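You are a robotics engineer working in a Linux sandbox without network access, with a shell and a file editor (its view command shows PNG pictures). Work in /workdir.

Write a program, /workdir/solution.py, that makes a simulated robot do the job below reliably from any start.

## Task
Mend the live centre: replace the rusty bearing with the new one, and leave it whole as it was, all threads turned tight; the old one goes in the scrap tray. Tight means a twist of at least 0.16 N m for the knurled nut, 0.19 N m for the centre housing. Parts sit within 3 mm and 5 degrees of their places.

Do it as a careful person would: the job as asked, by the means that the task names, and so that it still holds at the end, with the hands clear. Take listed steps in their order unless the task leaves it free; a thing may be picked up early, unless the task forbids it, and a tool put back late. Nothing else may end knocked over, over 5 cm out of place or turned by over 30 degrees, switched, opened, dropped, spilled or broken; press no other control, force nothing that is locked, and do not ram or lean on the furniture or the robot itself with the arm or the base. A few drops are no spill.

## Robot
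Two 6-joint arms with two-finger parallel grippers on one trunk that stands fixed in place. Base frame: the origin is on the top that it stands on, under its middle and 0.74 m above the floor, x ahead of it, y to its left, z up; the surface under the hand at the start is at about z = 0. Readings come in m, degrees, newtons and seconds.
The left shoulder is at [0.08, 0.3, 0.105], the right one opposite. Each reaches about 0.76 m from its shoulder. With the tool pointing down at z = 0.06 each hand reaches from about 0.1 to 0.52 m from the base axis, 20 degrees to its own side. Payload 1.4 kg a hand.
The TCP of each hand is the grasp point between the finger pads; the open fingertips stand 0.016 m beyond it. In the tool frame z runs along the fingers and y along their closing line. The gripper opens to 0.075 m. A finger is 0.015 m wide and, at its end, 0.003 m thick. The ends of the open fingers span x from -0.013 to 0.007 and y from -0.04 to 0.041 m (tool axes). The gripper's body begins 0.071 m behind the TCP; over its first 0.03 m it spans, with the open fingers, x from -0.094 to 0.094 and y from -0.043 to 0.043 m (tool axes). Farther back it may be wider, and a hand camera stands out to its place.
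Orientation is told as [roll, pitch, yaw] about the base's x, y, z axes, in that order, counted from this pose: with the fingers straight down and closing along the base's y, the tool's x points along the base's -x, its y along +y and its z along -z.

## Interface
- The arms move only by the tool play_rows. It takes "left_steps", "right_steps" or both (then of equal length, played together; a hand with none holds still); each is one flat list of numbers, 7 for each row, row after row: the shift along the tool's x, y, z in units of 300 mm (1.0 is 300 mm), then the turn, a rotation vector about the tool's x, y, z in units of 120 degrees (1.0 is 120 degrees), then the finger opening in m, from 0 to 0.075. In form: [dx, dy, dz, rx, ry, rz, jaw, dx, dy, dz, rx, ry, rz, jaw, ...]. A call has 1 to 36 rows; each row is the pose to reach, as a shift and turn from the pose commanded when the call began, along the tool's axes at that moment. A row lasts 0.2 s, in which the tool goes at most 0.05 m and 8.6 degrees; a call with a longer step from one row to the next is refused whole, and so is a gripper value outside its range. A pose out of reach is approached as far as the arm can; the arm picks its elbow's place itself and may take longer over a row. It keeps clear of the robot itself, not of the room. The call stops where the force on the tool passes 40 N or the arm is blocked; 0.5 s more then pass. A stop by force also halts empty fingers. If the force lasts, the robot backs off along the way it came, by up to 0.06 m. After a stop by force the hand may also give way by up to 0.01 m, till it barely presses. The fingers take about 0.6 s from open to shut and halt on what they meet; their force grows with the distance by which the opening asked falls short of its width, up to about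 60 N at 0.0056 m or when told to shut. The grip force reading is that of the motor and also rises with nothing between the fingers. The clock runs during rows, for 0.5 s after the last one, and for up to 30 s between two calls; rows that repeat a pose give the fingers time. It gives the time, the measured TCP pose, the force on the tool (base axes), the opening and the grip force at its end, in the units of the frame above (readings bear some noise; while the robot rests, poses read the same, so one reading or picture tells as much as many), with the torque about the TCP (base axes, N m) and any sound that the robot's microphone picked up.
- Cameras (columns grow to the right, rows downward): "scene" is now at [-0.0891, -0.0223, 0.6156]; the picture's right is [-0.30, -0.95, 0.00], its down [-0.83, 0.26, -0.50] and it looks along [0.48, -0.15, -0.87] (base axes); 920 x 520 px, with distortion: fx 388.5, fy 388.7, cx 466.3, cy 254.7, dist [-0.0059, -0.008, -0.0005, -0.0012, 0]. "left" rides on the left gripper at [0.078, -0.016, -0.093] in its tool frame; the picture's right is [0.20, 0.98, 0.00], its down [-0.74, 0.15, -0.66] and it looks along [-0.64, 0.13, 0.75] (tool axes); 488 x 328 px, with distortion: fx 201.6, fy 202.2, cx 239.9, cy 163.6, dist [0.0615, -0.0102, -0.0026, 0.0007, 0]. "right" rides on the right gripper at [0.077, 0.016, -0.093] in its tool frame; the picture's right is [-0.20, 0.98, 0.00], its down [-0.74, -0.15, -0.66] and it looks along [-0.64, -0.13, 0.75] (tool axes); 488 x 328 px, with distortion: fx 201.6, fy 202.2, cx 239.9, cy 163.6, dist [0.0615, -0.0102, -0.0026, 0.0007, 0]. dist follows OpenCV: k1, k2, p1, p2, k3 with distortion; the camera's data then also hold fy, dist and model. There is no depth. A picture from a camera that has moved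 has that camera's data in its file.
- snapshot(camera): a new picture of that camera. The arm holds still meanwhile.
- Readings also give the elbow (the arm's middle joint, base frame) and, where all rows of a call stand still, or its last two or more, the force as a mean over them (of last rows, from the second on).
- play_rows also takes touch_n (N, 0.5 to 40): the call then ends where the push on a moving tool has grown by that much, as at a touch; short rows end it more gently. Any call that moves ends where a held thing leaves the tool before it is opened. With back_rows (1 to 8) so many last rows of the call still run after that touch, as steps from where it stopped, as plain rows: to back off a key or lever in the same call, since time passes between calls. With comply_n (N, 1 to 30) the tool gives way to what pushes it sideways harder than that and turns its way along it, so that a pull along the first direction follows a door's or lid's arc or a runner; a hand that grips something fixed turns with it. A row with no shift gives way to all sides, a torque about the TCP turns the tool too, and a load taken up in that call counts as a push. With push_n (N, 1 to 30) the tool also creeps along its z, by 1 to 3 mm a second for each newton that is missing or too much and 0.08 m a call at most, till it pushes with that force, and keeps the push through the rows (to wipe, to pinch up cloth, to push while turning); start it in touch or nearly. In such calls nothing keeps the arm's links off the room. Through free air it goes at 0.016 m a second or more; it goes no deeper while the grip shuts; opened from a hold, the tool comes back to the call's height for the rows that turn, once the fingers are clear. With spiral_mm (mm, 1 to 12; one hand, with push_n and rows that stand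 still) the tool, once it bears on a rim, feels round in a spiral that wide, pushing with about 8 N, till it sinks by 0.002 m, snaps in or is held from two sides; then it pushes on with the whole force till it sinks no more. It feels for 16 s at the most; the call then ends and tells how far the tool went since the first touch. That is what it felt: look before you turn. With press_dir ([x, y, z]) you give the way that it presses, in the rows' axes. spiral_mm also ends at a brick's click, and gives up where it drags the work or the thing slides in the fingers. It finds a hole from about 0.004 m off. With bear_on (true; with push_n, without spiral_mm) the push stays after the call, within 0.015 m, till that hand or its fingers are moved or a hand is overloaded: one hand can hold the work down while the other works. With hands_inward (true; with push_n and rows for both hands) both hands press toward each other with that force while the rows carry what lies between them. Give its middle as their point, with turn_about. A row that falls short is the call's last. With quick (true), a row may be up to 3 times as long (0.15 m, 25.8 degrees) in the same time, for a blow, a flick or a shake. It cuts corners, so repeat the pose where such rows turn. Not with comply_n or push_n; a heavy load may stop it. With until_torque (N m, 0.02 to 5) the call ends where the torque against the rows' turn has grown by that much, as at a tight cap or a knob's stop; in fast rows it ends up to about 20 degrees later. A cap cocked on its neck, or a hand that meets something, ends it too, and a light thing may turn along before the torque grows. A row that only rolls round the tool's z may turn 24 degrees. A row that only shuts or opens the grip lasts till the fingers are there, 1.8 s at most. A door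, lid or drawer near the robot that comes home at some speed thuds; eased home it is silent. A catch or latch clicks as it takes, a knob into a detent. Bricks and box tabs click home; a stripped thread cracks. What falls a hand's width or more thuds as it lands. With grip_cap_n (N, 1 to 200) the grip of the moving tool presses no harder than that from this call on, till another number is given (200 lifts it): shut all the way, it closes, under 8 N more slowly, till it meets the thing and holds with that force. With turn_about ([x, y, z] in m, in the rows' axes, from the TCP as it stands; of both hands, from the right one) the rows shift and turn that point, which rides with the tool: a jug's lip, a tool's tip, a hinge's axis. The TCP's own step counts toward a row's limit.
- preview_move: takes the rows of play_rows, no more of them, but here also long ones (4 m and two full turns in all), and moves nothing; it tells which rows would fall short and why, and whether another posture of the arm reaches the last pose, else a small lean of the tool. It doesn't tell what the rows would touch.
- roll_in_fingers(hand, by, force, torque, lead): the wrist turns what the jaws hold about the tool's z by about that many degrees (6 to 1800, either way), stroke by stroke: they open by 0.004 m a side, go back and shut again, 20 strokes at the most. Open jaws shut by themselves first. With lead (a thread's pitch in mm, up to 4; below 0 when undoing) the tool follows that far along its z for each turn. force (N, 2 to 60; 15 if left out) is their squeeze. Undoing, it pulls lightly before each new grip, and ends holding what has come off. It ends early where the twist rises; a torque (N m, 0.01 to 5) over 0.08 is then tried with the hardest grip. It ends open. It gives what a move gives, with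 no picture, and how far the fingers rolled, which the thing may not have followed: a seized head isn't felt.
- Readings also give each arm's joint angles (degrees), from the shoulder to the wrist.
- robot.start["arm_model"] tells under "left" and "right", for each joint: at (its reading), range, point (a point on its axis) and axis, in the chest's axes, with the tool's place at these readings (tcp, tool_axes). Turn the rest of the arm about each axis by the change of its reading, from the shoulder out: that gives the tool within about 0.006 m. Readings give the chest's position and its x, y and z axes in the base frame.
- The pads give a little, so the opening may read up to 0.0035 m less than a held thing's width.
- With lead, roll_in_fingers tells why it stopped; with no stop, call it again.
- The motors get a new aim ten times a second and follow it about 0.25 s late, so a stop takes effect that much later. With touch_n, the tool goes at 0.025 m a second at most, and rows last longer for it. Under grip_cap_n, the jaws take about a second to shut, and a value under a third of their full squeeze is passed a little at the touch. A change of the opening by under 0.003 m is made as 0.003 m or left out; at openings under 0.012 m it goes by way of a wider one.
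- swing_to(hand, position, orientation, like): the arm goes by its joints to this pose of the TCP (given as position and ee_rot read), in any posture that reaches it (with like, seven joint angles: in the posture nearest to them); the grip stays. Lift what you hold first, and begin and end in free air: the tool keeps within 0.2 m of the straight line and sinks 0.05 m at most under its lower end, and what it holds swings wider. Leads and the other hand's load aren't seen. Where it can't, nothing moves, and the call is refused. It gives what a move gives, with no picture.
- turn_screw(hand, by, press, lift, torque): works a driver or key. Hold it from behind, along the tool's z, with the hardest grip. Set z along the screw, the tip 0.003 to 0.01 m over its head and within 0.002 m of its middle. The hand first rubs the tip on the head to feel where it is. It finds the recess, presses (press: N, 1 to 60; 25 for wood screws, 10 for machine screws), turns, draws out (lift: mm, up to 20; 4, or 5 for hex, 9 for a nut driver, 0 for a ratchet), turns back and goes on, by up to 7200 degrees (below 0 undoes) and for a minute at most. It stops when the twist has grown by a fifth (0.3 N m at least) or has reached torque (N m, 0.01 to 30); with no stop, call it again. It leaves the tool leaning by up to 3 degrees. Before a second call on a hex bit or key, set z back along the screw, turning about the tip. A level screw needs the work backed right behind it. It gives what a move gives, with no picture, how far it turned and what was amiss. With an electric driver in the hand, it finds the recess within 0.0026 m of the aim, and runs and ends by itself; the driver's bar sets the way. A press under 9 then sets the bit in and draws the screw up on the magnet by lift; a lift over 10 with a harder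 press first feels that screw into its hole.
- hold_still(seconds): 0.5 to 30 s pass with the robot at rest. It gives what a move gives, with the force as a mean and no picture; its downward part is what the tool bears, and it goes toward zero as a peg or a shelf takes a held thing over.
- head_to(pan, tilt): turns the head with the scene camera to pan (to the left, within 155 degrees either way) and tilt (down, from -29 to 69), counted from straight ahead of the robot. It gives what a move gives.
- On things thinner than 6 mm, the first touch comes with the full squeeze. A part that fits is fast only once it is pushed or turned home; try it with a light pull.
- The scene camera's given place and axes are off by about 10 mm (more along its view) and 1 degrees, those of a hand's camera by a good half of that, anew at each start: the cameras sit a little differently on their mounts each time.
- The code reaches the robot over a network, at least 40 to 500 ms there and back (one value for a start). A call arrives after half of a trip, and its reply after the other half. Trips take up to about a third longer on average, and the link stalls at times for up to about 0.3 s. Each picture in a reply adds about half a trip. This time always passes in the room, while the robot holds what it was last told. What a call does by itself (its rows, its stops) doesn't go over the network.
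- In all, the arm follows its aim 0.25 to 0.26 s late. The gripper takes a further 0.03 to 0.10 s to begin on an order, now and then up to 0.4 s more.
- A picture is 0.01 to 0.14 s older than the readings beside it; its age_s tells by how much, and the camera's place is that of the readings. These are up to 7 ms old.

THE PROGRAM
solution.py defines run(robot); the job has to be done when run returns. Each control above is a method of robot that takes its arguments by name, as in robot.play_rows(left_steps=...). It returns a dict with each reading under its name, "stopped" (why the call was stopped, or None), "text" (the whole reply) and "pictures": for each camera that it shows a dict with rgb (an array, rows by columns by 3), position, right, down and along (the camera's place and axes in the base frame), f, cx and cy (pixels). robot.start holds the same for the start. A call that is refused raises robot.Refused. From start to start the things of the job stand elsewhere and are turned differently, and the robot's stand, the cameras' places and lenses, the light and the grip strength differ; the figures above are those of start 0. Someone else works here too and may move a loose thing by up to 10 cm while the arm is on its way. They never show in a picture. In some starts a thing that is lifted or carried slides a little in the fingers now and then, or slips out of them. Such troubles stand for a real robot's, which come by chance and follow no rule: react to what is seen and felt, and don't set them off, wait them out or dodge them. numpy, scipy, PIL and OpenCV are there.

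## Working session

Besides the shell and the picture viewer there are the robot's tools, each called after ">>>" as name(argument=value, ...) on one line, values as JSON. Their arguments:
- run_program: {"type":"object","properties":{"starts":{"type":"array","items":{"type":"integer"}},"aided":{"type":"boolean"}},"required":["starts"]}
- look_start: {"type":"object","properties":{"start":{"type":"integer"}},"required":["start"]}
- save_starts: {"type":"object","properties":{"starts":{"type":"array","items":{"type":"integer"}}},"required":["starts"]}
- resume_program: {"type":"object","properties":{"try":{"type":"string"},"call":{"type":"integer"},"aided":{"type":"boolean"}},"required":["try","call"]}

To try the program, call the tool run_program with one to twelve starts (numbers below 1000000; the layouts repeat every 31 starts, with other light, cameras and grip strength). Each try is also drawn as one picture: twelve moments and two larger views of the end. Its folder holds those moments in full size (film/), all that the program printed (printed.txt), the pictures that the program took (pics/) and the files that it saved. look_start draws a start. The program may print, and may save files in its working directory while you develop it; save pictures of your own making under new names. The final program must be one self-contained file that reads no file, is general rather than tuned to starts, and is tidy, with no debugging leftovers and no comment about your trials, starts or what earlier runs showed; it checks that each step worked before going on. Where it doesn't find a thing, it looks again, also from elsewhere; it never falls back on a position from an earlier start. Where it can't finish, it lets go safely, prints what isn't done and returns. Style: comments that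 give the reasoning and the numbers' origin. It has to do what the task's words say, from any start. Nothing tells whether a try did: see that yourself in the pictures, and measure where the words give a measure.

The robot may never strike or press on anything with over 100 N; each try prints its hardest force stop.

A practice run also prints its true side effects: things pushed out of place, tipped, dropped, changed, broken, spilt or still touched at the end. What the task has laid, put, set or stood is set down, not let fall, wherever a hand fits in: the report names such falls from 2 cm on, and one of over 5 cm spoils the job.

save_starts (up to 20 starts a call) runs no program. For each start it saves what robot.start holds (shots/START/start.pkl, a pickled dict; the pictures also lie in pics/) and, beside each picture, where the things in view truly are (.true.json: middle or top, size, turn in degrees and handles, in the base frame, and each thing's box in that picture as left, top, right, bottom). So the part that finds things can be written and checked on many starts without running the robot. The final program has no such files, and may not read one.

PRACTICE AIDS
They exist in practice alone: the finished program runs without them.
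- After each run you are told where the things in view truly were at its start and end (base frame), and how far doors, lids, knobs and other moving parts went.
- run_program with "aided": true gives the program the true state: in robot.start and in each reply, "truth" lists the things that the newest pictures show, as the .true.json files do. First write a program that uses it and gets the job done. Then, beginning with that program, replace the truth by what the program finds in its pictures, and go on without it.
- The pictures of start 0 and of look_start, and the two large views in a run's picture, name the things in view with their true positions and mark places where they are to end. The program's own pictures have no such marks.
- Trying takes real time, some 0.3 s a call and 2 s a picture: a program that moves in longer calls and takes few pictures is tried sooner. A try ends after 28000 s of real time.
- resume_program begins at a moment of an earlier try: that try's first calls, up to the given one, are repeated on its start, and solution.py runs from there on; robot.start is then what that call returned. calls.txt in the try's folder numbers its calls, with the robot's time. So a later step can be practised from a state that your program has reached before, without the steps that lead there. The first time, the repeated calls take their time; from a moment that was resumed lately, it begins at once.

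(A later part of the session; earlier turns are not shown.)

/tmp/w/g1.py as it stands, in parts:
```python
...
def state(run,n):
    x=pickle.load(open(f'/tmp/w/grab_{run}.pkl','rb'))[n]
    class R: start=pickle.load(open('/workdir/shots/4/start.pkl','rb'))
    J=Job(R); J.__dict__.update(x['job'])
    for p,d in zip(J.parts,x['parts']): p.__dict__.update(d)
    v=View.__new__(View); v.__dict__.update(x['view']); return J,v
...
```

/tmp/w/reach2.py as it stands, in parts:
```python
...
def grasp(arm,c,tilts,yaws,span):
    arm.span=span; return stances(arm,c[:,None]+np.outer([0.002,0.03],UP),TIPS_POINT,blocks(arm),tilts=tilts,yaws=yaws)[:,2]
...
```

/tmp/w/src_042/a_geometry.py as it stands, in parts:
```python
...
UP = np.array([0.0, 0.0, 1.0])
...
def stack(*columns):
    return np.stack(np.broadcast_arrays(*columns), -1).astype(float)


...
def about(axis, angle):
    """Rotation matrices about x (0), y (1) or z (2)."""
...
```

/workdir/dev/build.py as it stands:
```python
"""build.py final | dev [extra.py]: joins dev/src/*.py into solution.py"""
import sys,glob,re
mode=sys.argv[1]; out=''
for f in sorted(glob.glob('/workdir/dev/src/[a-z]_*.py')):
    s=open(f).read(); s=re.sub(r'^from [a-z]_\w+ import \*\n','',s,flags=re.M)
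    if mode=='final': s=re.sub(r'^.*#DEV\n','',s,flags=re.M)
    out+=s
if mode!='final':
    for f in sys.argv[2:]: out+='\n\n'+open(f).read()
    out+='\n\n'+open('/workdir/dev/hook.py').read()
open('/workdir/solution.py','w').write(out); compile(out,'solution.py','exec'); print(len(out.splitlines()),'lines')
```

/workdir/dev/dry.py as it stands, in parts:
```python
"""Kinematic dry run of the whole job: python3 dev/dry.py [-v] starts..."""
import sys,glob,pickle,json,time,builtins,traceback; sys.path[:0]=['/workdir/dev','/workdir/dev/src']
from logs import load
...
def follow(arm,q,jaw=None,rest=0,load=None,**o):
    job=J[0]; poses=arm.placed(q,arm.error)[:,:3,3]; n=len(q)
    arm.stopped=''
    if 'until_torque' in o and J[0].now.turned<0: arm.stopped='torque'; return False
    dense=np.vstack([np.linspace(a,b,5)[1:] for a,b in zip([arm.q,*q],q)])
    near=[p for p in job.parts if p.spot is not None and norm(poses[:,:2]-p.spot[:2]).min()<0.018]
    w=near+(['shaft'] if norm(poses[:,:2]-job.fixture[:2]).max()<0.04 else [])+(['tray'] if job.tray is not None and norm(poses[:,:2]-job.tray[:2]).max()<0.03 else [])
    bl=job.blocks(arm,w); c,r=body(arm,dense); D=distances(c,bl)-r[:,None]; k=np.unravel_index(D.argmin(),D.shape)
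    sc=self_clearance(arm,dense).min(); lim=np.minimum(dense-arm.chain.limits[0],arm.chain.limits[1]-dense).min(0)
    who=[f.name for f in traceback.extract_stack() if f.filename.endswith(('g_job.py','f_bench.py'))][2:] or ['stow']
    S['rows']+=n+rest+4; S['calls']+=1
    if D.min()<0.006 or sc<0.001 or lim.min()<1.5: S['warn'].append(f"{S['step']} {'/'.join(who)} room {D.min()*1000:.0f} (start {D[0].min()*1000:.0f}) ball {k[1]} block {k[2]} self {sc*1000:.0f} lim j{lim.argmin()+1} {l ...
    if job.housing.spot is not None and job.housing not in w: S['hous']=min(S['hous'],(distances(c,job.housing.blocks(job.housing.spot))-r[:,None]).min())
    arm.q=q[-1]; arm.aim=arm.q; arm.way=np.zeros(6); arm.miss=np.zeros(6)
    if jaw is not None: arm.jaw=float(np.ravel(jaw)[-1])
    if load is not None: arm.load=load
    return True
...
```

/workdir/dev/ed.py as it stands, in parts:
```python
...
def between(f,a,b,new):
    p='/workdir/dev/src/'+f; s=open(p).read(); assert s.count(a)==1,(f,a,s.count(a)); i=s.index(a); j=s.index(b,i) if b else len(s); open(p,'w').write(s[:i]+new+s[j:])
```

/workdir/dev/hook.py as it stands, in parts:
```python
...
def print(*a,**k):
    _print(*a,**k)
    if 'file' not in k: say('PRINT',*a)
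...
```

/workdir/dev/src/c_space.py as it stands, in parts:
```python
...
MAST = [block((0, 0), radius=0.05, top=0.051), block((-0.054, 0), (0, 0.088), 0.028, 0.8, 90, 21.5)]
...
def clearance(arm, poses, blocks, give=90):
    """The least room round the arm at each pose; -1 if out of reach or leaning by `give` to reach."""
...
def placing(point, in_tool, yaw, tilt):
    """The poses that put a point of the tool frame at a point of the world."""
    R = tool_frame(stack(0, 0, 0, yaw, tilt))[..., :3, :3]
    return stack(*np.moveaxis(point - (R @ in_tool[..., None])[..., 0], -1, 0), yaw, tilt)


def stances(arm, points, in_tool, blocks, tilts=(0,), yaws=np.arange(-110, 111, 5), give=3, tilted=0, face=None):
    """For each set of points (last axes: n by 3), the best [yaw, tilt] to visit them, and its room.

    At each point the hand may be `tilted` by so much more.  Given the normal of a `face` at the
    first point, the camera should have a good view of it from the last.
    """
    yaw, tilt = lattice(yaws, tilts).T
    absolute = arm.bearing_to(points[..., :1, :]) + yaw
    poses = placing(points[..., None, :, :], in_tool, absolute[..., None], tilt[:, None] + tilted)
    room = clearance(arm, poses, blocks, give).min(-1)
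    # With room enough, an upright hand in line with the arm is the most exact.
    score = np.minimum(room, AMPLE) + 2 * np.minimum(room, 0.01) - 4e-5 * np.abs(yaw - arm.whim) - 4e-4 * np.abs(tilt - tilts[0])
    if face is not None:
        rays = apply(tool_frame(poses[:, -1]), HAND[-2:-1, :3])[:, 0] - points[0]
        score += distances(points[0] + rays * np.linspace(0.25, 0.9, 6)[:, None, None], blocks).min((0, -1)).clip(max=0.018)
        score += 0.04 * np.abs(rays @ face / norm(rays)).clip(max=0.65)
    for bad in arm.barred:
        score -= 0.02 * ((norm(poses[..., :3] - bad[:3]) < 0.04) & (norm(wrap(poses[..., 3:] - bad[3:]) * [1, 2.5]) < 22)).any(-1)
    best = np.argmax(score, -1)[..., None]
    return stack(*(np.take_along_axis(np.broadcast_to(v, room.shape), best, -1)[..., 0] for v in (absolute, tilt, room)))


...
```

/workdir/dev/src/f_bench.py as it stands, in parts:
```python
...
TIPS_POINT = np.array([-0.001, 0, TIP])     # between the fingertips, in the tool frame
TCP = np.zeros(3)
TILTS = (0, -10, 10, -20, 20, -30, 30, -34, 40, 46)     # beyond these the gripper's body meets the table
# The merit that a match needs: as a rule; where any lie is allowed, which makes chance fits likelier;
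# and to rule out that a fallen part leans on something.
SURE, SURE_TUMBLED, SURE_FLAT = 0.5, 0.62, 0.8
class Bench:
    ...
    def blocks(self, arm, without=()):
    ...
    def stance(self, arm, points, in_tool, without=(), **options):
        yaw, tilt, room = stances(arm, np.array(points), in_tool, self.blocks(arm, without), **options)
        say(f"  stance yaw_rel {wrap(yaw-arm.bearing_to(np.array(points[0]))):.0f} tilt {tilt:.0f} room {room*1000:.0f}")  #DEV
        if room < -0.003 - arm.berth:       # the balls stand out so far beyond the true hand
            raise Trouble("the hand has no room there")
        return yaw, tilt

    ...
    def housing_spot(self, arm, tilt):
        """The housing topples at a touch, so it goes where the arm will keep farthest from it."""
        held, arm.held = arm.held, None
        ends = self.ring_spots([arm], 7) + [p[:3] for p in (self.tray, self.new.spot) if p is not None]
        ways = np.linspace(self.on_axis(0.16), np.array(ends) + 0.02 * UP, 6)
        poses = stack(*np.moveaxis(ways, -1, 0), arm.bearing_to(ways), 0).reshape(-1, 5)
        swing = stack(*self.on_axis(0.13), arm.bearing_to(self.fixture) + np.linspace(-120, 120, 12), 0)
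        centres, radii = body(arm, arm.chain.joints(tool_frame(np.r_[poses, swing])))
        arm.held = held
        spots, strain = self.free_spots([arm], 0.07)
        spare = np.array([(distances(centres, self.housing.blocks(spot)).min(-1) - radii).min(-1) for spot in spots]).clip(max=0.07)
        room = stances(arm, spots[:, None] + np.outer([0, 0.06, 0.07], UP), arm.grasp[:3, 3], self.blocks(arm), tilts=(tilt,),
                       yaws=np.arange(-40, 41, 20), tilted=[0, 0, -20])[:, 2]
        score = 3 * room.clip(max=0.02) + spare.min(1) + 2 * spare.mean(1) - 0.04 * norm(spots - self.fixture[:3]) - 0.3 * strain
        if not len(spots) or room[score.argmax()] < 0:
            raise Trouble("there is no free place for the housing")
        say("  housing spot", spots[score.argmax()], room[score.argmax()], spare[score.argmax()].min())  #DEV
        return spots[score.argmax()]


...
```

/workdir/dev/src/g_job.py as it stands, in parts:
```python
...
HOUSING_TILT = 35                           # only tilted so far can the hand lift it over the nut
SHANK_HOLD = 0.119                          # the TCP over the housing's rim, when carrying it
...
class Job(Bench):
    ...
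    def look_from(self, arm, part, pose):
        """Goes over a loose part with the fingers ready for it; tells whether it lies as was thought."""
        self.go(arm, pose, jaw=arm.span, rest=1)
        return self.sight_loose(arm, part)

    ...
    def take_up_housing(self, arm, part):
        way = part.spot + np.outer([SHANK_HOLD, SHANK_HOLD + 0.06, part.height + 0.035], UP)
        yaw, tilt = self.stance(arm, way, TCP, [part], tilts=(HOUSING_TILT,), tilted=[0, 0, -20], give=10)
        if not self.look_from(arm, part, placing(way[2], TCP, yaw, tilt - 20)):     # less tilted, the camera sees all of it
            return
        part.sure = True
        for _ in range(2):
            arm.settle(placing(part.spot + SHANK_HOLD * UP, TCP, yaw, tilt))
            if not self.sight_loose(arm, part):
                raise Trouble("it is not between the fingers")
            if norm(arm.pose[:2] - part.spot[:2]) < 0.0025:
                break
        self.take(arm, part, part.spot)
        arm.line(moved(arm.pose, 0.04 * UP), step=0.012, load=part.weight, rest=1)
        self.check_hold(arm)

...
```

```bash
cd /workdir; grep -vE "^    #" runs/043_start1/out.txt | sed -n '/UPSET brass/,/RESULT brass/p' | grep -v "  feet" | cut -c1-170 | head -120
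```

```text
UPSET brass spacer tray {'name': 'brass sleeve', 'centre': [0.168, -0.124, 0.011], 'size': [0.026, 0.026, 0.014], 'yaw': 136.0, 'tilt': 180, 'foot_top_z': [0.004, 0.018]}
PRINT Brass spacer: injected; trying again.
=== brass spacer: park
  watch [0.96: o0.96 c0.84 t0.89] [0.1764, 0.4972, 0.0006, 0.0]
PRINT Looking for the brass spacer.
  spy brass spacer [0.12: o0.48 c0.40 t0.06] [0.1566, -0.0903, 0.0001, 0.0] tint [-0.41  0.79 -0.14]
  rummage brass spacer [0.88: o0.88 c0.89 t0.47] [0.1655, -0.1287, -0.0036, -0.053, -0.0558] lean 4
=== brass spacer: park
  stance yaw_rel 80 tilt -10 room 1
  hook yaw_rel 65 tilt 22 room 4
  loose brass spacer [0.19: o0.67 c0.13 t0.70] [0.1685, -0.1248, 0.002, -0.012, -0.0059] off [3.04 3.98 2.03] tint [0.04 0.66 0.17]
  rummage brass spacer [0.40: o0.40 c0.79 t0.49] [0.1736, -0.1249, -0.0054, -0.0098, 0.624] lean 36
  spy brass spacer [0.08: o0.58 c0.26 t0.04] [0.2649, -0.2008, -0.0019, 0.0] tint [-0.63  0.92 -0.13]
  rummage brass spacer [0.59: o0.59 c0.82 t0.60] [0.1707, -0.1249, -0.0052, -0.014, 0.7567] lean 43
=== brass spacer: park
PRINT Looking for the brass spacer.
  spy brass spacer [0.07: o0.55 c0.30 t0.04] [0.2592, -0.0843, -0.0015, 0.0] tint [-0.85  1.04 -0.13]
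  rummage brass spacer [0.56: o0.56 c0.83 t0.59] [0.1709, -0.1249, -0.0053, -0.0355, 0.7557] lean 43
  spy brass spacer [0.11: o0.55 c0.37 t0.05] [0.162, -0.0887, 0.0003, 0.0] tint [-0.31  0.68 -0.15]
  rummage brass spacer [0.86: o0.86 c0.98 t0.58] [0.1711, -0.124, -0.0021, 0.0441, -0.1458] lean 9
=== brass spacer: park
  stance yaw_rel 70 tilt -10 room 5
  hook yaw_rel 70 tilt 22 room 7
  loose brass spacer [0.22: o0.73 c0.14 t0.71] [0.1732, -0.1245, -0.0012, -0.001, 0.0063] off [ 2.08 -0.51 -1.2 ] tint [0.1  0.62 0.17]
  rummage brass spacer [0.56: o0.56 c0.84 t0.69] [0.1681, -0.1247, -0.0038, -0.0178, 0.7902] lean 45
  spy brass spacer [0.07: o0.58 c0.32 t0.04] [0.2596, -0.0842, -0.0014, 0.0] tint [-0.84  1.03 -0.13]
  rummage brass spacer [0.56: o0.56 c0.84 t0.69] [0.1682, -0.1247, -0.0039, -0.0165, 0.792] lean 45
=== brass spacer: park
PRINT Looking for the brass spacer.
  spy brass spacer [0.07: o0.58 c0.32 t0.04] [0.2593, -0.0842, -0.0014, 0.0] tint [-0.85  1.06 -0.12]
  rummage brass spacer [0.55: o0.55 c0.71 t0.33] [0.1791, -0.124, -0.0113, -1.3225, 1.0676] lean 83
  spy brass spacer [0.10: o0.55 c0.36 t0.05] [0.162, -0.0889, 0.0003, -0.0] tint [-0.31  0.67 -0.15]
  rummage brass spacer [0.64: o0.64 c0.75 t0.35] [0.1619, -0.1148, 0.0106, -0.8761, 0.3214] lean 53
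=== brass spacer: park
  lay flat yaw_rel -25 tilt 0 room 6
  loose brass spacer [0.22: o0.91 c0.14 t0.97] [0.1633, -0.1254, 0.0009, -0.0113, -0.0052] off [  1.41 -10.62  -9.71] tint [-0.35  0.82  0.22]
  rummage brass spacer [0.86: o0.86 c0.86 t0.82] [0.1634, -0.1246, -0.0038, -0.8949, 0.0265] lean 51
        T scrap tray [0.196, -0.151, 0.013] tilt 0 z [0.0, 0.025]
PRINT Brass spacer: the fingers shut to 28 mm, which is not its width; trying again.
=== brass spacer: park
  watch [0.96: o0.96 c0.84 t0.88] [0.1766, 0.4976, 0.0007, -0.0]
  lay flat yaw_rel -20 tilt 0 room 1
  hook yaw_rel 50 tilt 30 room 1
  loose brass spacer [0.14: o0.73 c0.09 t0.51] [0.173, -0.1288, -0.0004, 0.0005, -0.0029] off [ 9.55 -4.2  -0.41] tint [-0.13  0.69  0.12]
  rummage brass spacer [0.41: o0.43 c0.68 t0.21] [0.1656, -0.1291, -0.0052, -0.0075, -0.8474] lean 49
  spy brass spacer [0.09: o0.42 c0.37 t0.05] [0.2553, -0.2346, -0.0017, -0.0] tint [-0.49  0.83 -0.13]
  rummage brass spacer [0.32: o0.32 c0.50 t0.70] [0.1585, 0.0005, 0.0009, -0.4083, 0.3252] lean 30
=== brass spacer: park
PRINT Looking for the brass spacer.
  spy brass spacer [0.08: o0.42 c0.36 t0.04] [0.2561, -0.2352, -0.0021, 0.0] tint [-0.52  0.83 -0.14]
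  rummage brass spacer [0.35: o0.35 c0.51 t0.72] [0.1591, -0.0015, 0.0013, -0.4486, 0.3088] lean 31
  spy brass spacer [0.11: o0.48 c0.38 t0.06] [0.2511, -0.1079, -0.0003, 0.0] tint [-0.49  0.63 -0.1 ]
  rummage brass spacer [0.46: o0.60 c0.66 t0.23] [0.1618, -0.1065, 0.0016, 0.0023, 1.5228] lean 87
  spy brass spacer [0.13: o0.42 c0.39 t0.07] [0.1652, -0.096, 0.0002, 0.0] tint [-0.49  0.88 -0.12]
  rummage brass spacer [0.50: o0.50 c0.75 t0.67] [0.1614, -0.1361, -0.0079, 1.5086, -0.1188] lean 87
  spy brass spacer [0.21: o0.46 c0.44 t0.10] [0.1578, -0.1026, -0.0003, 0.0] tint [-0.56  0.87 -0.07]
  rummage brass spacer [0.35: o0.37 c0.79 t0.17] [0.1547, -0.1096, -0.0018, -0.8794, 0.9116] lean 73
  spy brass spacer [0.12: o0.55 c0.44 t0.06] [0.1666, -0.0961, 0.0001, 0.0] tint [-0.57  0.98 -0.09]
  rummage brass spacer [0.81: o0.81 c0.87 t0.47] [0.1652, -0.1343, -0.0089, -1.059, 0.1223] lean 61
=== brass spacer: park
  lay flat yaw_rel -25 tilt 0 room 0
  hook yaw_rel 45 tilt 30 room 2
  loose brass spacer [0.15: o0.67 c0.10 t0.53] [0.1714, -0.1282, -0.0006, -0.0029, -0.0006] off [ 6.14  6.09 -0.56] tint [-0.12  0.68  0.12]
  rummage brass spacer [0.33: o0.57 c0.78 t0.17] [0.1559, -0.1279, -0.002, -0.354, -0.9119] lean 56
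  spy brass spacer [0.08: o0.48 c0.37 t0.04] [0.2534, -0.2336, -0.0022, 0.0] tint [-0.48  0.81 -0.14]
  rummage brass spacer [0.25: o0.25 c0.52 t0.58] [0.1788, -0.1306, 0.0009, 0.1112, 0.5831] lean 34
=== brass spacer: park
PRINT Looking for the brass spacer.
  spy brass spacer [0.08: o0.58 c0.35 t0.04] [0.2535, -0.2337, -0.0021, 0.0] tint [-0.51  0.82 -0.14]
  rummage brass spacer [0.30: o0.30 c0.52 t0.55] [0.1794, -0.1303, 0.0009, 0.1206, 0.5801] lean 34
  spy brass spacer [0.12: o0.58 c0.29 t0.06] [0.1508, -0.1982, 0.0002, 0.0] tint [-0.31  0.7  -0.13]
  rummage brass spacer [0.47: o0.60 c0.67 t0.24] [0.1618, -0.1068, 0.002, -0.0184, 1.5132] lean 87
  spy brass spacer [0.13: o0.42 c0.39 t0.06] [0.1647, -0.0974, -0.0002, -0.0] tint [-0.46  0.84 -0.13]
  rummage brass spacer [0.43: o0.43 c0.80 t0.56] [0.1603, -0.1394, -0.0124, 1.5373, 0.0367] lean 88
  spy brass spacer [0.12: o0.58 c0.34 t0.06] [0.1474, -0.2007, 0.0002, -0.0] tint [-0.49  0.88 -0.13]
  rummage brass spacer [0.25: o0.25 c0.79 t0.17] [0.155, -0.1086, 0.0001, -0.7292, 1.0487] lean 73
  spy brass spacer [0.20: o0.39 c0.32 t0.10] [0.282, -0.7265, -0.0016, -0.0] tint [-0.25  0.32 -0.  ]
  rummage brass spacer [0.08: o0.59 c0.82 t0.04] [0.2243, -0.2048, 0.0175, 0.6458, -0.1131] lean 38
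  spy brass spacer [0.12: o0.55 c0.43 t0.06] [0.1657, -0.0959, 0.0006, -0.0] tint [-0.57  0.98 -0.1 ]
  rummage brass spacer [0.62: o0.62 c0.91 t0.41] [0.1591, -0.1337, -0.0105, -0.1903, 1.1656] lean 68
  spy brass spacer [0.14: o0.55 c0.46 t0.07] [0.1666, -0.0951, 0.0007, 0.0] tint [-0.48  0.86 -0.11]
  rummage brass spacer [0.42: o0.42 c0.72 t0.64] [0.1726, -0.1313, -0.0043, 0.1607, 0.8196] lean 48
  spy brass spacer [0.12: o0.55 c0.37 t0.06] [0.2424, -0.1093, 0.0003, 0.0] tint [-0.44  0.82 -0.13]
  rummage brass spacer [0.06: o0.53 c0.84 t0.03] [0.2187, -0.2183, 0.0046, 0.4009, -0.0666] lean 23
  spy brass spacer [0.02: o0.61 c0.03 t0.01] [0.1191, -0.295, -0.0003, 0.0] tint [-0.19  0.02 -0.01]
  rummage brass spacer [0.04: o0.43 c0.82 t0.02] [0.2245, 0.1464, -0.0009, 0.5822, -0.4031] lean 41
  spy brass spacer [0.02: o0.06 c0.02 t0.01] [0.5739, -0.3479, -0.0001, -0.0] tint [-0.18  0.02 -0.  ]
  rummage brass spacer [0.00: o0.88 c0.97 t0.00] [0.2734, 0.0904, 0.0068, -0.5951, -0.0942] lean 35
  spy brass spacer [0.00: o0.27 c0.21 t0.00] [0.0243, 0.0241, 0.0002, 0.0] tint [-0.17 -0.22 -0.05]
  rummage brass spacer [0.02: o0.33 c0.28 t0.01] [-0.0629, 0.0409, -0.0025, -1.1256, 0.2515] lean 66
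  spy brass spacer [0.03: o0.12 c0.04 t0.01] [0.5617, 0.7505, 0.0005, 0.0] tint [-0.11  0.03  0.  ]
  rummage brass spacer [0.00: o0.60 c0.96 t0.00] [0.2692, 0.0896, 0.002, 0.3388, 0.0921] lean 20
PRINT Brass spacer: the brass spacer is not to be found; trying again.
=== brass spacer: park
  stance yaw_rel 15 tilt 0 room 29
  fixture [1.00: o1.00 c1.00 t0.96]  [-0.34  1.17  0.13  2.08 -0.87 -0.32 10.87  2.34  1.77 -0.09 -0.51] shift [-0.25  0.05  0.11  0.1  -0.06]
  fixture [1.00: o1.00 c1.00 t0.95]  [-0.33  1.15  0.08  2.12 -0.92 -0.25 10.89  2.33  1.82 -0.09 -0.51] shift [ 0.22  0.12  0.33 -0.07  0.05]
  fixture [0.99: o0.99 c1.00 t0.95]  [-0.3   1.17  0.12  2.11 -0.91 -0.31 10.93  2.36  1.74 -0.08 -0.51] shift [-0.04  0.12 -0.28  0.09 -0.06]
  fixture [0.99: o0.99 c1.00 t0.94]  [-0.35  1.17  0.05  2.21 -0.95 -0.28 10.91  2.19  1.64 -0.09 -0.5 ] shift [-0.09 -0.1   0.23 -0.08 -0.02]
  fixture [1.00: o1.00 c1.00 t0.95]  [-0.34  1.16  0.08  2.12 -0.89 -0.19 10.91  2.21  1.54 -0.1  -0.5 ] shift [ 0.13 -0.15 -0.27 -0.08  0.05]
  fixture [0.97: o0.97 c1.00 t0.94]  [-0.3   1.15  0.1   2.17 -0.88 -0.29 10.93  2.29  1.55 -0.1  -0.5 ] shift [-0.19  0.26  0.    0.14 -0.06]
PRINT Brass spacer: the fingers shut to 15 mm, which is not its width; trying again.
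=== brass spacer: park
PRINT Looking for the brass spacer.
  spy brass spacer [0.11: o0.41 c0.55 t0.05] [0.1716, -0.0952, 0.0004, 0.0] tint [-0.6   0.96 -0.1 ]
  rummage brass spacer [0.17: o0.40 c0.77 t0.09] [0.2388, -0.0934, 0.0001, 0.919, -0.1916] lean 54
  spy brass spacer [0.11: o0.42 c0.41 t0.06] [0.1687, -0.0929, 0.0001, 0.0] tint [-0.37  0.68 -0.14]
  rummage brass spacer [0.79: o0.79 c0.92 t0.53] [0.1697, -0.1246, -0.0021, -0.0019, 0.0028] lean 0
=== brass spacer: park
  stance yaw_rel 75 tilt -10 room 4
  hook yaw_rel 70 tilt 22 room 6
  loose brass spacer [0.12: o0.70 c0.08 t0.61] [0.1705, -0.1234, 0.0004, -0.0, -0.0098] off [0.78 1.16 0.37] tint [0.08 0.65 0.16]
  rummage brass spacer [0.64: o0.64 c0.70 t0.42] [0.1668, -0.1235, -0.0038, -0.1667, -0.9247] lean 54
=== brass spacer: park
  lay flat yaw_rel 70 tilt -15 room 1
  hook yaw_rel 75 tilt 30 room 5
  loose brass spacer [0.12: o0.73 c0.08 t0.48] [0.1725, -0.1236, -0.0001, 0.0036, 0.0061] off [ 5.69 -0.02 -0.11] tint [-0.01  0.62  0.12]
  rummage brass spacer [0.40: o0.40 c0.70 t0.28] [0.1581, -0.1251, 0.0001, 0.0808, -0.8587] lean 49
  spy brass spacer [0.06: o0.12 c0.53 t0.03] [0.2715, -0.1698, -0.0006, 0.0] tint [-0.18  0.33 -0.08]
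  rummage brass spacer [0.51: o0.55 c0.71 t0.25] [0.1614, -0.1243, -0.0017, 0.7072, -0.6683] lean 56
```

```bash
cd /workdir; cat > /tmp/w/h1.py <<'E'
import sys; sys.path.insert(0,'/tmp/w'); from g1 import *
J,v=state('041_start81',295); arm=J.arms[1]; arm.span=0.06
for r in (0.13,0.15,0.17,0.2,0.25,0.38,0.40,0.42,0.44,0.46,0.48,0.5,0.52,0.55):
    spot=np.r_[arm.base+r*about(2,-40)[:2,0],0]; out=[]
    for z,t in ((0.119,35),(0.179,35),(0.191,15),(0.191,25),(0.191,35),(0.119,45),(0.179,45)):
        yaws=np.arange(-110,111,5); P=stack(spot[0],spot[1],z,-40+yaws,t); c=clearance(arm,P,[MAST[0]],10); out.append(f'{z},{t}:'+(f'{yaws[c>0].min()}..{yaws[c>0].max()}({(c>0).sum()})' if (c>0).any() else '-'))
    print(r,*out)
E
python3 /tmp/w/h1.py
```

```text
0.13 0.119,35:-75..80(24) 0.179,35:-50..50(21) 0.191,15:-50..50(21) 0.191,25:-50..55(22) 0.191,35:-45..50(20) 0.119,45:-55..60(13) 0.179,45:-40..40(17)
0.15 0.119,35:-85..90(29) 0.179,35:-60..65(26) 0.191,15:-65..65(27) 0.191,25:-60..65(26) 0.191,35:-55..60(24) 0.119,45:-75..75(21) 0.179,45:-50..55(22)
0.17 0.119,35:-90..90(31) 0.179,35:-70..70(29) 0.191,15:-75..75(31) 0.191,25:-70..75(30) 0.191,35:-65..65(27) 0.119,45:-75..80(23) 0.179,45:-60..65(26)
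0.2 0.119,35:-95..95(39) 0.179,35:-80..80(33) 0.191,15:-90..90(37) 0.191,25:-80..80(33) 0.191,35:-75..75(31) 0.119,45:-80..85(28) 0.179,45:-75..75(31)
0.25 0.119,35:-95..95(39) 0.179,35:-90..90(37) 0.191,15:-100..100(41) 0.191,25:-90..90(37) 0.191,35:-85..85(35) 0.119,45:-85..90(36) 0.179,45:-85..85(35)
0.38 0.119,35:-100..100(41) 0.179,35:-85..85(35) 0.191,15:-75..75(31) 0.191,25:-80..80(33) 0.191,35:-80..80(33) 0.119,45:-95..95(39) 0.179,45:-85..85(35)
0.4 0.119,35:-100..100(41) 0.179,35:-80..80(33) 0.191,15:-65..65(27) 0.191,25:-75..75(31) 0.191,35:-80..80(33) 0.119,45:-95..95(39) 0.179,45:-80..80(33)
0.42 0.119,35:-95..95(39) 0.179,35:-80..80(33) 0.191,15:-45..45(19) 0.191,25:-70..70(29) 0.191,35:-75..75(31) 0.119,45:-90..90(37) 0.179,45:-80..80(33)
0.44 0.119,35:-90..90(37) 0.179,35:-75..75(31) 0.191,15:- 0.191,25:-60..60(25) 0.191,35:-70..70(29) 0.119,45:-85..85(35) 0.179,45:-75..75(31)
0.46 0.119,35:-85..85(35) 0.179,35:-65..70(28) 0.191,15:- 0.191,25:-45..50(20) 0.191,35:-65..65(27) 0.119,45:-85..85(35) 0.179,45:-70..75(30)
0.48 0.119,35:-80..80(33) 0.179,35:-60..60(25) 0.191,15:- 0.191,25:-40..40(14) 0.191,35:-55..55(23) 0.119,45:-80..80(33) 0.179,45:-65..70(28)
0.5 0.119,35:-70..70(29) 0.179,35:-60..60(23) 0.191,15:- 0.191,25:-45..45(12) 0.191,35:-60..60(23) 0.119,45:-75..75(31) 0.179,45:-65..65(27)
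0.52 0.119,35:-70..70(27) 0.179,35:-65..65(17) 0.191,15:- 0.191,25:- 0.191,35:-25..25(11) 0.119,45:-75..75(31) 0.179,45:-70..70(27)
0.55 0.119,35:-40..40(17) 0.179,35:- 0.191,15:- 0.191,25:- 0.191,35:- 0.119,45:-55..55(23) 0.179,45:-40..40(17)
```

```bash
cd /workdir; python3 - <<'E'
import sys; sys.path.insert(0,'/workdir/dev'); from ed import *
between('g_job.py','        way = part.spot + np.outer([SHANK_HOLD, SHANK_HOLD + 0.06','        part.sure = True\n        for _ in range(2):','''        way = part.spot + SHANK_HOLD * UP + LIFT
        yaw, tilt = self.stance(arm, way, DRAWN_BACK, [part], tilts=(HOUSING_TILT,), give=10)
        if not self.look_from(arm, part, placing(way[2], DRAWN_BACK[2], yaw, tilt)):
            return
''')
sub('f_bench.py','''        room = stances(arm, spots[:, None] + np.outer([0, 0.06, 0.07], UP), arm.grasp[:3, 3], self.blocks(arm), tilts=(tilt,),
                       yaws=np.arange(-40, 41, 20), tilted=[0, 0, -20])[:, 2]
''','''        room = stances(arm, spots[:, None] + LIFT, arm.grasp[:3, 3] + DRAWN_BACK, self.blocks(arm), (tilt,), np.arange(-40, 41, 20))[:, 2]
''')
sub('f_bench.py','''TCP = np.zeros(3)
''','''TCP = np.zeros(3)
# The hand's three poses at the housing: on it, lifting it, and drawn back along the fingers to look at it.
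LIFT, DRAWN_BACK = np.outer([0, 0.06, 0], UP), np.outer([0, 0, 0.085], UP)
''')
sub('c_space.py','give=3, tilted=0, face=None):','give=3, face=None):')
sub('c_space.py','''    At each point the hand may be `tilted` by so much more.  Given the normal of a `face` at the
    first point, the camera should have a good view of it from the last.
''','''    Given the normal of a `face` at the first point, the camera should have a good view of it from the last.
''')
sub('c_space.py','tilt[:, None] + tilted)','tilt[:, None])')
E
grep -n "tilted" dev/src/*.py; python3 dev/build.py dev; (timeout 560 python3 dev/dry.py $(seq 0 15) > /tmp/w/dryA.txt 2>&1 &) ; timeout 560 python3 dev/dry.py $(seq 16 30) > /tmp/w/dryB.txt 2>&1; sleep 25; cat /tmp/w/dryA.txt /tmp/w/dryB.txt | sed 's/swing.*hous/hous/' | cut -c1-220
```

```text
dev/src/g_job.py:7:HOUSING_TILT = 35                           # only tilted so far can the hand lift it over the nut
dev/src/g_job.py:387:            if part is self.housing:        # tilted so far, the camera looks over the fixture
2149 lines
0 right ok t~633 calls 325 looks 39 cpu 18 hous 42 [('cen', 'r', 135, -690), ('rus', 'r', 150, -490)]
1 left ok t~605 calls 319 looks 39 cpu 20 hous 22 [('cen', 'l', 180, 510), ('rus', 'l', 204, -142)]
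2 right ok t~591 calls 295 looks 39 cpu 20 hous 22 [('cen', 'r', 135, -585), ('rus', 'r', 200, -441)]
3 left ok t~605 calls 309 looks 42 cpu 21 hous 29 [('cen', 'l', 255, 405), ('rus', 'l', 90, 75), ('rus', 'r', 201, -240)]
    draw_out new bearing right [ 0.03 -0.18  0.  ] [ 0.03 -0.14  0.  ]
4 right ok t~595 calls 309 looks 40 cpu 20 hous 20 [('cen', 'r', 240, -480), ('rus', 'r', 451, -381)]
5 right ok t~634 calls 334 looks 39 cpu 18 hous 19 [('cen', 'r', 390, -525), ('rus', 'r', 201, -542)]
6 right ok t~591 calls 304 looks 39 cpu 17 hous 25 [('cen', 'r', 60, 105), ('rus', 'r', 453, -384)]
    draw_out new bearing right [ 0.144 -0.199  0.   ] [ 0.144 -0.239  0.   ]
7 right ok t~596 calls 309 looks 40 cpu 17 hous 20 [('cen', 'r', 240, -480), ('rus', 'r', 453, -384)]
8 left ok t~605 calls 309 looks 42 cpu 18 hous 28 [('cen', 'l', 240, 420), ('rus', 'l', 180, -90), ('rus', 'r', 202, -240)]
9 right ok t~600 calls 298 looks 39 cpu 17 hous 31 [('cen', 'r', 165, -555), ('rus', 'r', 202, -392)]
10 right ok t~632 calls 325 looks 39 cpu 15 hous 26 [('cen', 'r', 300, -630), ('rus', 'r', 148, -489)]
11 right ok t~627 calls 328 looks 39 cpu 13 hous 19 [('cen', 'r', 330, -420), ('rus', 'r', 153, -491)]
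12 right ok t~596 calls 310 looks 39 cpu 13 hous 27 [('cen', 'r', 120, -645), ('rus', 'r', 200, -491)]
13 right ok t~633 calls 334 looks 39 cpu 13 hous 19 [('cen', 'r', 390, -525), ('rus', 'r', 199, -540)]
14 left ok t~605 calls 309 looks 42 cpu 13 hous 29 [('cen', 'l', 225, 435), ('rus', 'l', 60, -90), ('rus', 'r', 201, -240)]
15 right ok t~598 calls 307 looks 39 cpu 16 hous 20 [('cen', 'r', 315, -525), ('rus', 'r', 137, -459)]
       new bearing:mount take_up/take_up_ring room 4 (start 4) ball 20 block 9 self 71 lim j4 5.3
16 right ok t~599 calls 298 looks 39 cpu 18 hous 29 [('cen', 'r', 180, -555), ('rus', 'r', 200, -390)]
        survey/stow/travel room 4 (start 4) ball 8 block 7 self 71 lim j4 7.2
17 right ok t~630 calls 328 looks 39 cpu 21 hous 20 [('cen', 'r', 330, -540), ('rus', 'r', 153, -490)]
18 right ok t~600 calls 298 looks 39 cpu 20 hous 42 [('cen', 'r', 165, -555), ('rus', 'r', 200, -391)]
        survey/stow/travel room -11 (start -11) ball 7 block 7 self 79 lim j4 9.8
19 right ok t~595 calls 304 looks 39 cpu 19 hous 20 [('cen', 'r', 330, -570), ('rus', 'r', 452, -382)]
        survey/stow/travel room -4 (start -4) ball 16 block 7 self 55 lim j4 2.4
20 left ok t~603 calls 319 looks 39 cpu 19 hous 34 [('cen', 'l', 195, 465), ('rus', 'l', 203, -141)]
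21 left ok t~609 calls 309 looks 42 cpu 19 hous 22 [('cen', 'l', 165, 495), ('rus', 'l', 180, -90), ('rus', 'r', 201, -241)]
22 left ok t~611 calls 319 looks 39 cpu 19 hous 24 [('cen', 'l', 135, 600), ('rus', 'l', 203, -141)]
23 right ok t~620 calls 325 looks 39 cpu 19 hous 27 [('cen', 'r', 345, -465), ('rus', 'r', 149, -490)]
24 right ok t~613 calls 308 looks 42 cpu 19 hous 22 [('cen', 'r', 165, -615), ('rus', 'r', 200, -441), ('new', 'l', 120, 105)]
25 right ok t~585 calls 295 looks 39 cpu 17 hous 19 [('cen', 'r', 390, -480), ('rus', 'r', 201, -441)]
26 left ok t~610 calls 309 looks 42 cpu 14 hous 29 [('cen', 'l', 225, 435), ('rus', 'l', 255, -15), ('rus', 'r', 201, -240)]
27 right ok t~577 calls 292 looks 39 cpu 13 hous 22 [('cen', 'r', 135, -600), ('rus', 'r', 200, -440)]
28 left ok t~612 calls 309 looks 42 cpu 13 hous 22 [('cen', 'l', 180, 480), ('rus', 'l', 180, -90), ('rus', 'r', 201, -241)]
29 right ok t~586 calls 295 looks 39 cpu 13 hous 19 [('cen', 'r', 390, -480), ('rus', 'r', 200, -441)]
30 right ok t~591 calls 295 looks 39 cpu 13 hous 19 [('cen', 'r', 420, -495), ('rus', 'r', 381, -312)]
```

```bash
cd /workdir; python3 dev/build.py dev; cp -r dev/src /tmp/w/src_044
```

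```text
2149 lines
```

>>> run_program(starts=[81,61,97,99,37,50,59,92,75,72,68,35], aided=true)

```text
start 81: the program ran to its end; ended at 772 s after 465 calls; force stops 0; side effects: none; picture: runs/044_start81/film.png
truly, at the start (base frame, m): new bearing middle [0.01, -0.108, 0.006], turned 46.0 degrees; centre housing middle [0.212, -0.156, 0.124], turned -45.0 degrees; scrap top [0.453, -0.382, 0.004], turned -43.0 degrees; scrap tray middle [0.453, -0.382, 0.013], turned -43.0 degrees; leaflet middle [0.306, 0.046, 0.133], turned -43.0 degrees
truly, at the end (base frame, m): centre housing middle [0.212, -0.156, 0.124], turned 170.0 degrees; rusty bearing middle [0.453, -0.38, 0.01], turned -173.0 degrees; scrap top [0.453, -0.382, 0.004], turned -43.0 degrees; leaflet middle [0.306, 0.046, 0.133], turned -43.0 degrees
Brass spacer: the brass spacer slipped out; trying again.
Looking for the brass spacer.
The knurled nut is tight.
The centre housing is tight.
The live centre is mended.

start 61: the program ran to its end; ended at 772 s after 460 calls; force stops 0; side effects: none; picture: runs/044_start61/film.png
truly, at the start (base frame, m): new bearing middle [0.066, -0.137, 0.006], turned 152.0 degrees; centre housing middle [0.141, -0.085, 0.124], turned -45.0 degrees; scrap top [0.382, -0.311, 0.004], turned -43.0 degrees; scrap tray middle [0.382, -0.311, 0.013], turned -43.0 degrees; leaflet middle [0.254, 0.074, 0.133], turned -31.0 degrees
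truly, at the end (base frame, m): centre housing middle [0.141, -0.085, 0.124], turned -166.0 degrees; rusty bearing middle [0.377, -0.311, 0.01], turned -115.0 degrees; scrap top [0.382, -0.311, 0.004], turned -43.0 degrees; leaflet middle [0.254, 0.074, 0.133], turned -31.0 degrees; scrap tray middle [0.382, -0.311, 0.013], turned -43.0 degrees
The knurled nut did not go on; trying again.
The knurled nut is tight.
The centre housing is tight.
The live centre is mended.

start 97: the program ran to its end; ended at 1000 s after 493 calls; force stops 0; side effects: none; picture: runs/044_start97/film.png
truly, at the start (base frame, m): new bearing middle [0.029, -0.181, 0.006], turned 107.0 degrees; centre housing middle [0.212, -0.156, 0.124], turned -45.0 degrees; scrap top [0.453, -0.382, 0.004], turned -43.0 degrees; scrap tray middle [0.453, -0.382, 0.013], turned -43.0 degrees; leaflet middle [0.449, -0.003, 0.133], turned -39.0 degrees
truly, at the end (base frame, m): new bearing middle [0.212, -0.155, 0.058], turned 76.0 degrees; brass sleeve middle [0.212, -0.155, 0.07], turned -60.0 degrees; thrust race middle [0.212, -0.156, 0.083], turned -47.0 degrees; black distance ring middle [0.212, -0.156, 0.093], turned -52.0 degrees; red bearing middle [0.212, -0.156, 0.102], turned -44.0 degrees; knurled nut middle [0.212, -0.156, 0.121], turned -4.0 degrees; centre housing middle [0.212, -0.156, 0.124], turned -158.0 degrees; rusty bearing middle [0.452, -0.38, 0.01], turned 167.0 degrees; scrap top [0.453, -0.382, 0.004], turned -43.0 degrees
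New bearing: the arm was stopped on its way; trying again.
New bearing: the arm would meet the robot's own body; trying again.
New bearing: the hand has no room to get at it; trying again.
Looking for the new bearing.
The thrust race did not go on; trying again.
The knurled nut is tight.
The centre housing is tight.
The live centre is mended.

start 99: the program ran to its end; ended at 700 s after 424 calls; force stops 0; side effects: none; picture: runs/044_start99/film.png
truly, at the start (base frame, m): new bearing middle [0.019, -0.16, 0.006], turned -3.0 degrees; centre housing middle [0.212, -0.156, 0.124], turned -45.0 degrees; scrap top [0.453, -0.382, 0.004], turned -43.0 degrees; scrap tray middle [0.453, -0.382, 0.013], turned -43.0 degrees; leaflet middle [0.378, -0.011, 0.133], turned -34.0 degrees
truly, at the end (base frame, m): centre housing middle [0.212, -0.156, 0.124], turned 179.0 degrees; rusty bearing middle [0.453, -0.38, 0.01], turned -153.0 degrees; scrap top [0.453, -0.382, 0.004], turned -43.0 degrees; leaflet middle [0.378, -0.011, 0.133], turned -34.0 degrees
The knurled nut is tight.
The centre housing is tight.
The live centre is mended.

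start 37: the program ran to its end; ended at 728 s after 445 calls; force stops 0; side effects: none; picture: runs/044_start37/film.png
truly, at the start (base frame, m): new bearing middle [0.019, -0.16, 0.006], turned -3.0 degrees; centre housing middle [0.212, -0.156, 0.124], turned -45.0 degrees; scrap top [0.453, -0.382, 0.004], turned -43.0 degrees; scrap tray middle [0.453, -0.382, 0.013], turned -43.0 degrees; leaflet middle [0.378, -0.011, 0.133], turned -34.0 degrees
truly, at the end (base frame, m): centre housing middle [0.212, -0.156, 0.124], turned 180.0 degrees; rusty bearing middle [0.455, -0.381, 0.01], turned -153.0 degrees; scrap top [0.453, -0.382, 0.004], turned -43.0 degrees; leaflet middle [0.378, -0.011, 0.133], turned -34.0 degrees
The knurled nut did not go on; trying again.
Knurled nut: the fingers lost it in turning; trying again.
The knurled nut is tight.
The centre housing is tight.
The live centre is mended.

start 50: the program ran to its end; ended at 862 s after 452 calls; force stops 0; side effects: none; picture: runs/044_start50/film.png
truly, at the start (base frame, m): new bearing middle [0.01, -0.108, 0.006], turned 46.0 degrees; centre housing middle [0.212, -0.156, 0.124], turned -45.0 degrees; scrap top [0.453, -0.382, 0.004], turned -43.0 degrees; scrap tray middle [0.453, -0.382, 0.013], turned -43.0 degrees; leaflet middle [0.306, 0.046, 0.133], turned -43.0 degrees
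truly, at the end (base frame, m): centre housing middle [0.212, -0.156, 0.124], turned 174.0 degrees; rusty bearing middle [0.453, -0.386, 0.01], turned -18.0 degrees; scrap top [0.453, -0.382, 0.004], turned -43.0 degrees; leaflet middle [0.306, 0.046, 0.133], turned -43.0 degrees
The knurled nut is tight.
The centre housing is tight.
The live centre is mended.

start 59: the program ran to its end; ended at 778 s after 474 calls; force stops 0; side effects: none; picture: runs/044_start59/film.png
truly, at the start (base frame, m): new bearing middle [0.074, 0.163, 0.006], turned -179.0 degrees; centre housing middle [0.19, 0.09, 0.124], turned -90.0 degrees; scrap top [0.2, -0.24, 0.004], turned -88.0 degrees; leaflet middle [0.414, 0.129, 0.133], turned -102.0 degrees; scrap tray middle [0.2, -0.24, 0.013], turned -88.0 degrees
truly, at the end (base frame, m): centre housing middle [0.19, 0.09, 0.124], turned 141.0 degrees; rusty bearing middle [0.194, -0.243, 0.01], turned -173.0 degrees; scrap top [0.2, -0.24, 0.004], turned -88.0 degrees; leaflet middle [0.414, 0.129, 0.133], turned -102.0 degrees; scrap tray middle [0.2, -0.24, 0.013], turned -88.0 degrees
The knurled nut did not go on; trying again.
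The knurled nut is tight.
The centre housing is tight.
The live centre is mended.

start 92: the program ran to its end; ended at 763 s after 464 calls; force stops 0; side effects: none; picture: runs/044_start92/film.png
truly, at the start (base frame, m): new bearing middle [0.066, -0.137, 0.006], turned 152.0 degrees; centre housing middle [0.141, -0.085, 0.124], turned -45.0 degrees; scrap top [0.382, -0.311, 0.004], turned -43.0 degrees; scrap tray middle [0.382, -0.311, 0.013], turned -43.0 degrees; leaflet middle [0.254, 0.074, 0.133], turned -31.0 degrees
truly, at the end (base frame, m): centre housing middle [0.141, -0.085, 0.124], turned -153.0 degrees; rusty bearing middle [0.38, -0.31, 0.01], turned -107.0 degrees; scrap top [0.382, -0.311, 0.004], turned -43.0 degrees; leaflet middle [0.254, 0.074, 0.133], turned -31.0 degrees; scrap tray middle [0.382, -0.311, 0.013], turned -43.0 degrees
The new bearing did not go on; trying again.
The knurled nut is tight.
The centre housing is tight.
The live centre is mended.

start 75: the program ran to its end; ended at 835 s after 477 calls; force stops 0; side effects: none; picture: runs/044_start75/film.png
truly, at the start (base frame, m): new bearing middle [0.259, -0.177, 0.006], turned 34.0 degrees; centre housing middle [0.19, -0.21, 0.124], turned -90.0 degrees; scrap top [0.2, -0.54, 0.004], turned -88.0 degrees; leaflet middle [0.465, -0.127, 0.133], turned -100.0 degrees; scrap tray middle [0.2, -0.54, 0.013], turned -88.0 degrees
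truly, at the end (base frame, m): centre housing middle [0.19, -0.21, 0.124], turned 160.0 degrees; rusty bearing middle [0.202, -0.537, 0.01], turned -174.0 degrees; scrap top [0.2, -0.54, 0.004], turned -88.0 degrees; leaflet middle [0.465, -0.127, 0.133], turned -100.0 degrees
The thrust race did not go on; trying again.
The distance ring did not go on; trying again.
The red bearing did not go on; trying again.
The green seal did not go on; trying again.
The knurled nut did not go on; trying again.
The knurled nut did not go on; trying again.
The knurled nut did not go on; trying again.
The knurled nut is tight.
The centre housing is tight.
The live centre is mended.

start 72: the program ran to its end; ended at 991 s after 649 calls; force stops 0; side effects: none; picture: runs/044_start72/film.png
truly, at the start (base frame, m): new bearing middle [0.112, -0.075, 0.006], turned 68.0 degrees; centre housing middle [0.14, -0.16, 0.124], turned -90.0 degrees; scrap tray middle [0.15, -0.49, 0.013], turned -88.0 degrees; leaflet middle [0.355, -0.071, 0.133], turned -87.0 degrees
truly, at the end (base frame, m): new bearing middle [0.14, -0.16, 0.058], turned 28.0 degrees; brass sleeve middle [0.14, -0.16, 0.07], turned -95.0 degrees; thrust race middle [0.14, -0.16, 0.083], turned -124.0 degrees; red bearing middle [0.14, -0.16, 0.102], turned -89.0 degrees; green seal middle [0.14, -0.16, 0.11], turned -90.0 degrees; knurled nut middle [0.14, -0.16, 0.121], turned -80.0 degrees; centre housing middle [0.095, -0.664, 0.078], turned 36.0 degrees; rusty bearing middle [0.127, -0.493, 0.01], turned 161.0 degrees; scrap top [0.145, -0.491, 0.004], turned -88.0 degrees; leaflet middle [0.355, -0.071, 0.133], turned -87.0 degrees
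Thrust race: the thrust race slipped out; trying again.
The thrust race did not go on; trying again.
The knurled nut is tight.
Centre housing: the centre housing slipped out; trying again.
Looking for the centre housing.
Centre housing: the centre housing is not to be found; trying again.
Centre housing: the fingers shut to 0 mm, which is not its width; trying again.
Looking for the centre housing.
Centre housing: the centre housing is not to be found; trying again.
Centre housing: the fingers shut to 0 mm, which is not its width; trying again.
Looking for the centre housing.
Centre housing: the hand has no room there; trying again.
Centre housing: the hand has no room there; trying again.
Centre housing: the hand has no room there; trying again.
Centre housing: the hand has no room there; trying again.
Centre housing: the hand has no room there; trying again.
Centre housing: the hand has no room there; trying again.
Centre housing: the hand has no room there; trying again.
Centre housing: the hand has no room there; trying again.
Centre housing: the hand has no room there; trying again.
Centre housing: the hand has no room there; trying again.
Centre housing: the hand has no room there; trying again.
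Centre housing: the hand has no room there; trying again.
Centre housing: the hand has no room there; trying again.
Centre housing: the hand has no room there; trying again.
Centre housing: the hand has no room there; trying again.
Centre housing: the hand has no room there; trying again.
Centre housing: the hand has no room there; trying again.
Centre housing: the hand has no room there; trying again.
Centre housing: the hand has no room there; trying again.
Centre housing: the hand has no room there; trying again.
Centre housing: the hand has no room there; trying again.
Centre housing: the hand has no room there; trying again.
Centre housing: the hand has no room there; trying again.
Centre housing: the hand has no room there; trying again.
Stopped: the centre housing would not go where it belongs. Not done: mount the centre housing

start 68: the program ran to its end; ended at 754 s after 458 calls; force stops 0; side effects: none; picture: runs/044_start68/film.png
truly, at the start (base frame, m): new bearing middle [0.019, -0.16, 0.006], turned -3.0 degrees; centre housing middle [0.212, -0.156, 0.124], turned -45.0 degrees; scrap top [0.453, -0.382, 0.004], turned -43.0 degrees; scrap tray middle [0.453, -0.382, 0.013], turned -43.0 degrees; leaflet middle [0.378, -0.011, 0.133], turned -34.0 degrees
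truly, at the end (base frame, m): centre housing middle [0.212, -0.156, 0.124], turned 173.0 degrees; rusty bearing middle [0.454, -0.381, 0.01], turned -159.0 degrees; scrap top [0.453, -0.382, 0.004], turned -43.0 degrees; leaflet middle [0.378, -0.011, 0.133], turned -34.0 degrees
Thrust race: the thrust race slipped out; trying again.
Red bearing: the red bearing slipped out; trying again.
Looking for the red bearing.
The knurled nut is tight.
The centre housing is tight.
The live centre is mended.

start 35: the program ran to its end; ended at 771 s after 469 calls; force stops 0; side effects: none; picture: runs/044_start35/film.png
truly, at the start (base frame, m): new bearing middle [0.029, -0.181, 0.006], turned 107.0 degrees; centre housing middle [0.212, -0.156, 0.124], turned -45.0 degrees; scrap top [0.453, -0.382, 0.004], turned -43.0 degrees; scrap tray middle [0.453, -0.382, 0.013], turned -43.0 degrees; leaflet middle [0.449, -0.003, 0.133], turned -39.0 degrees
truly, at the end (base frame, m): centre housing middle [0.212, -0.156, 0.124], turned -171.0 degrees; rusty bearing middle [0.451, -0.38, 0.01], turned -174.0 degrees; scrap top [0.453, -0.382, 0.004], turned -43.0 degrees; leaflet middle [0.449, -0.003, 0.133], turned -39.0 degrees
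New bearing: the arm would meet the robot's own body; trying again.
The knurled nut is tight.
The centre housing is tight.
The live centre is mended.
```

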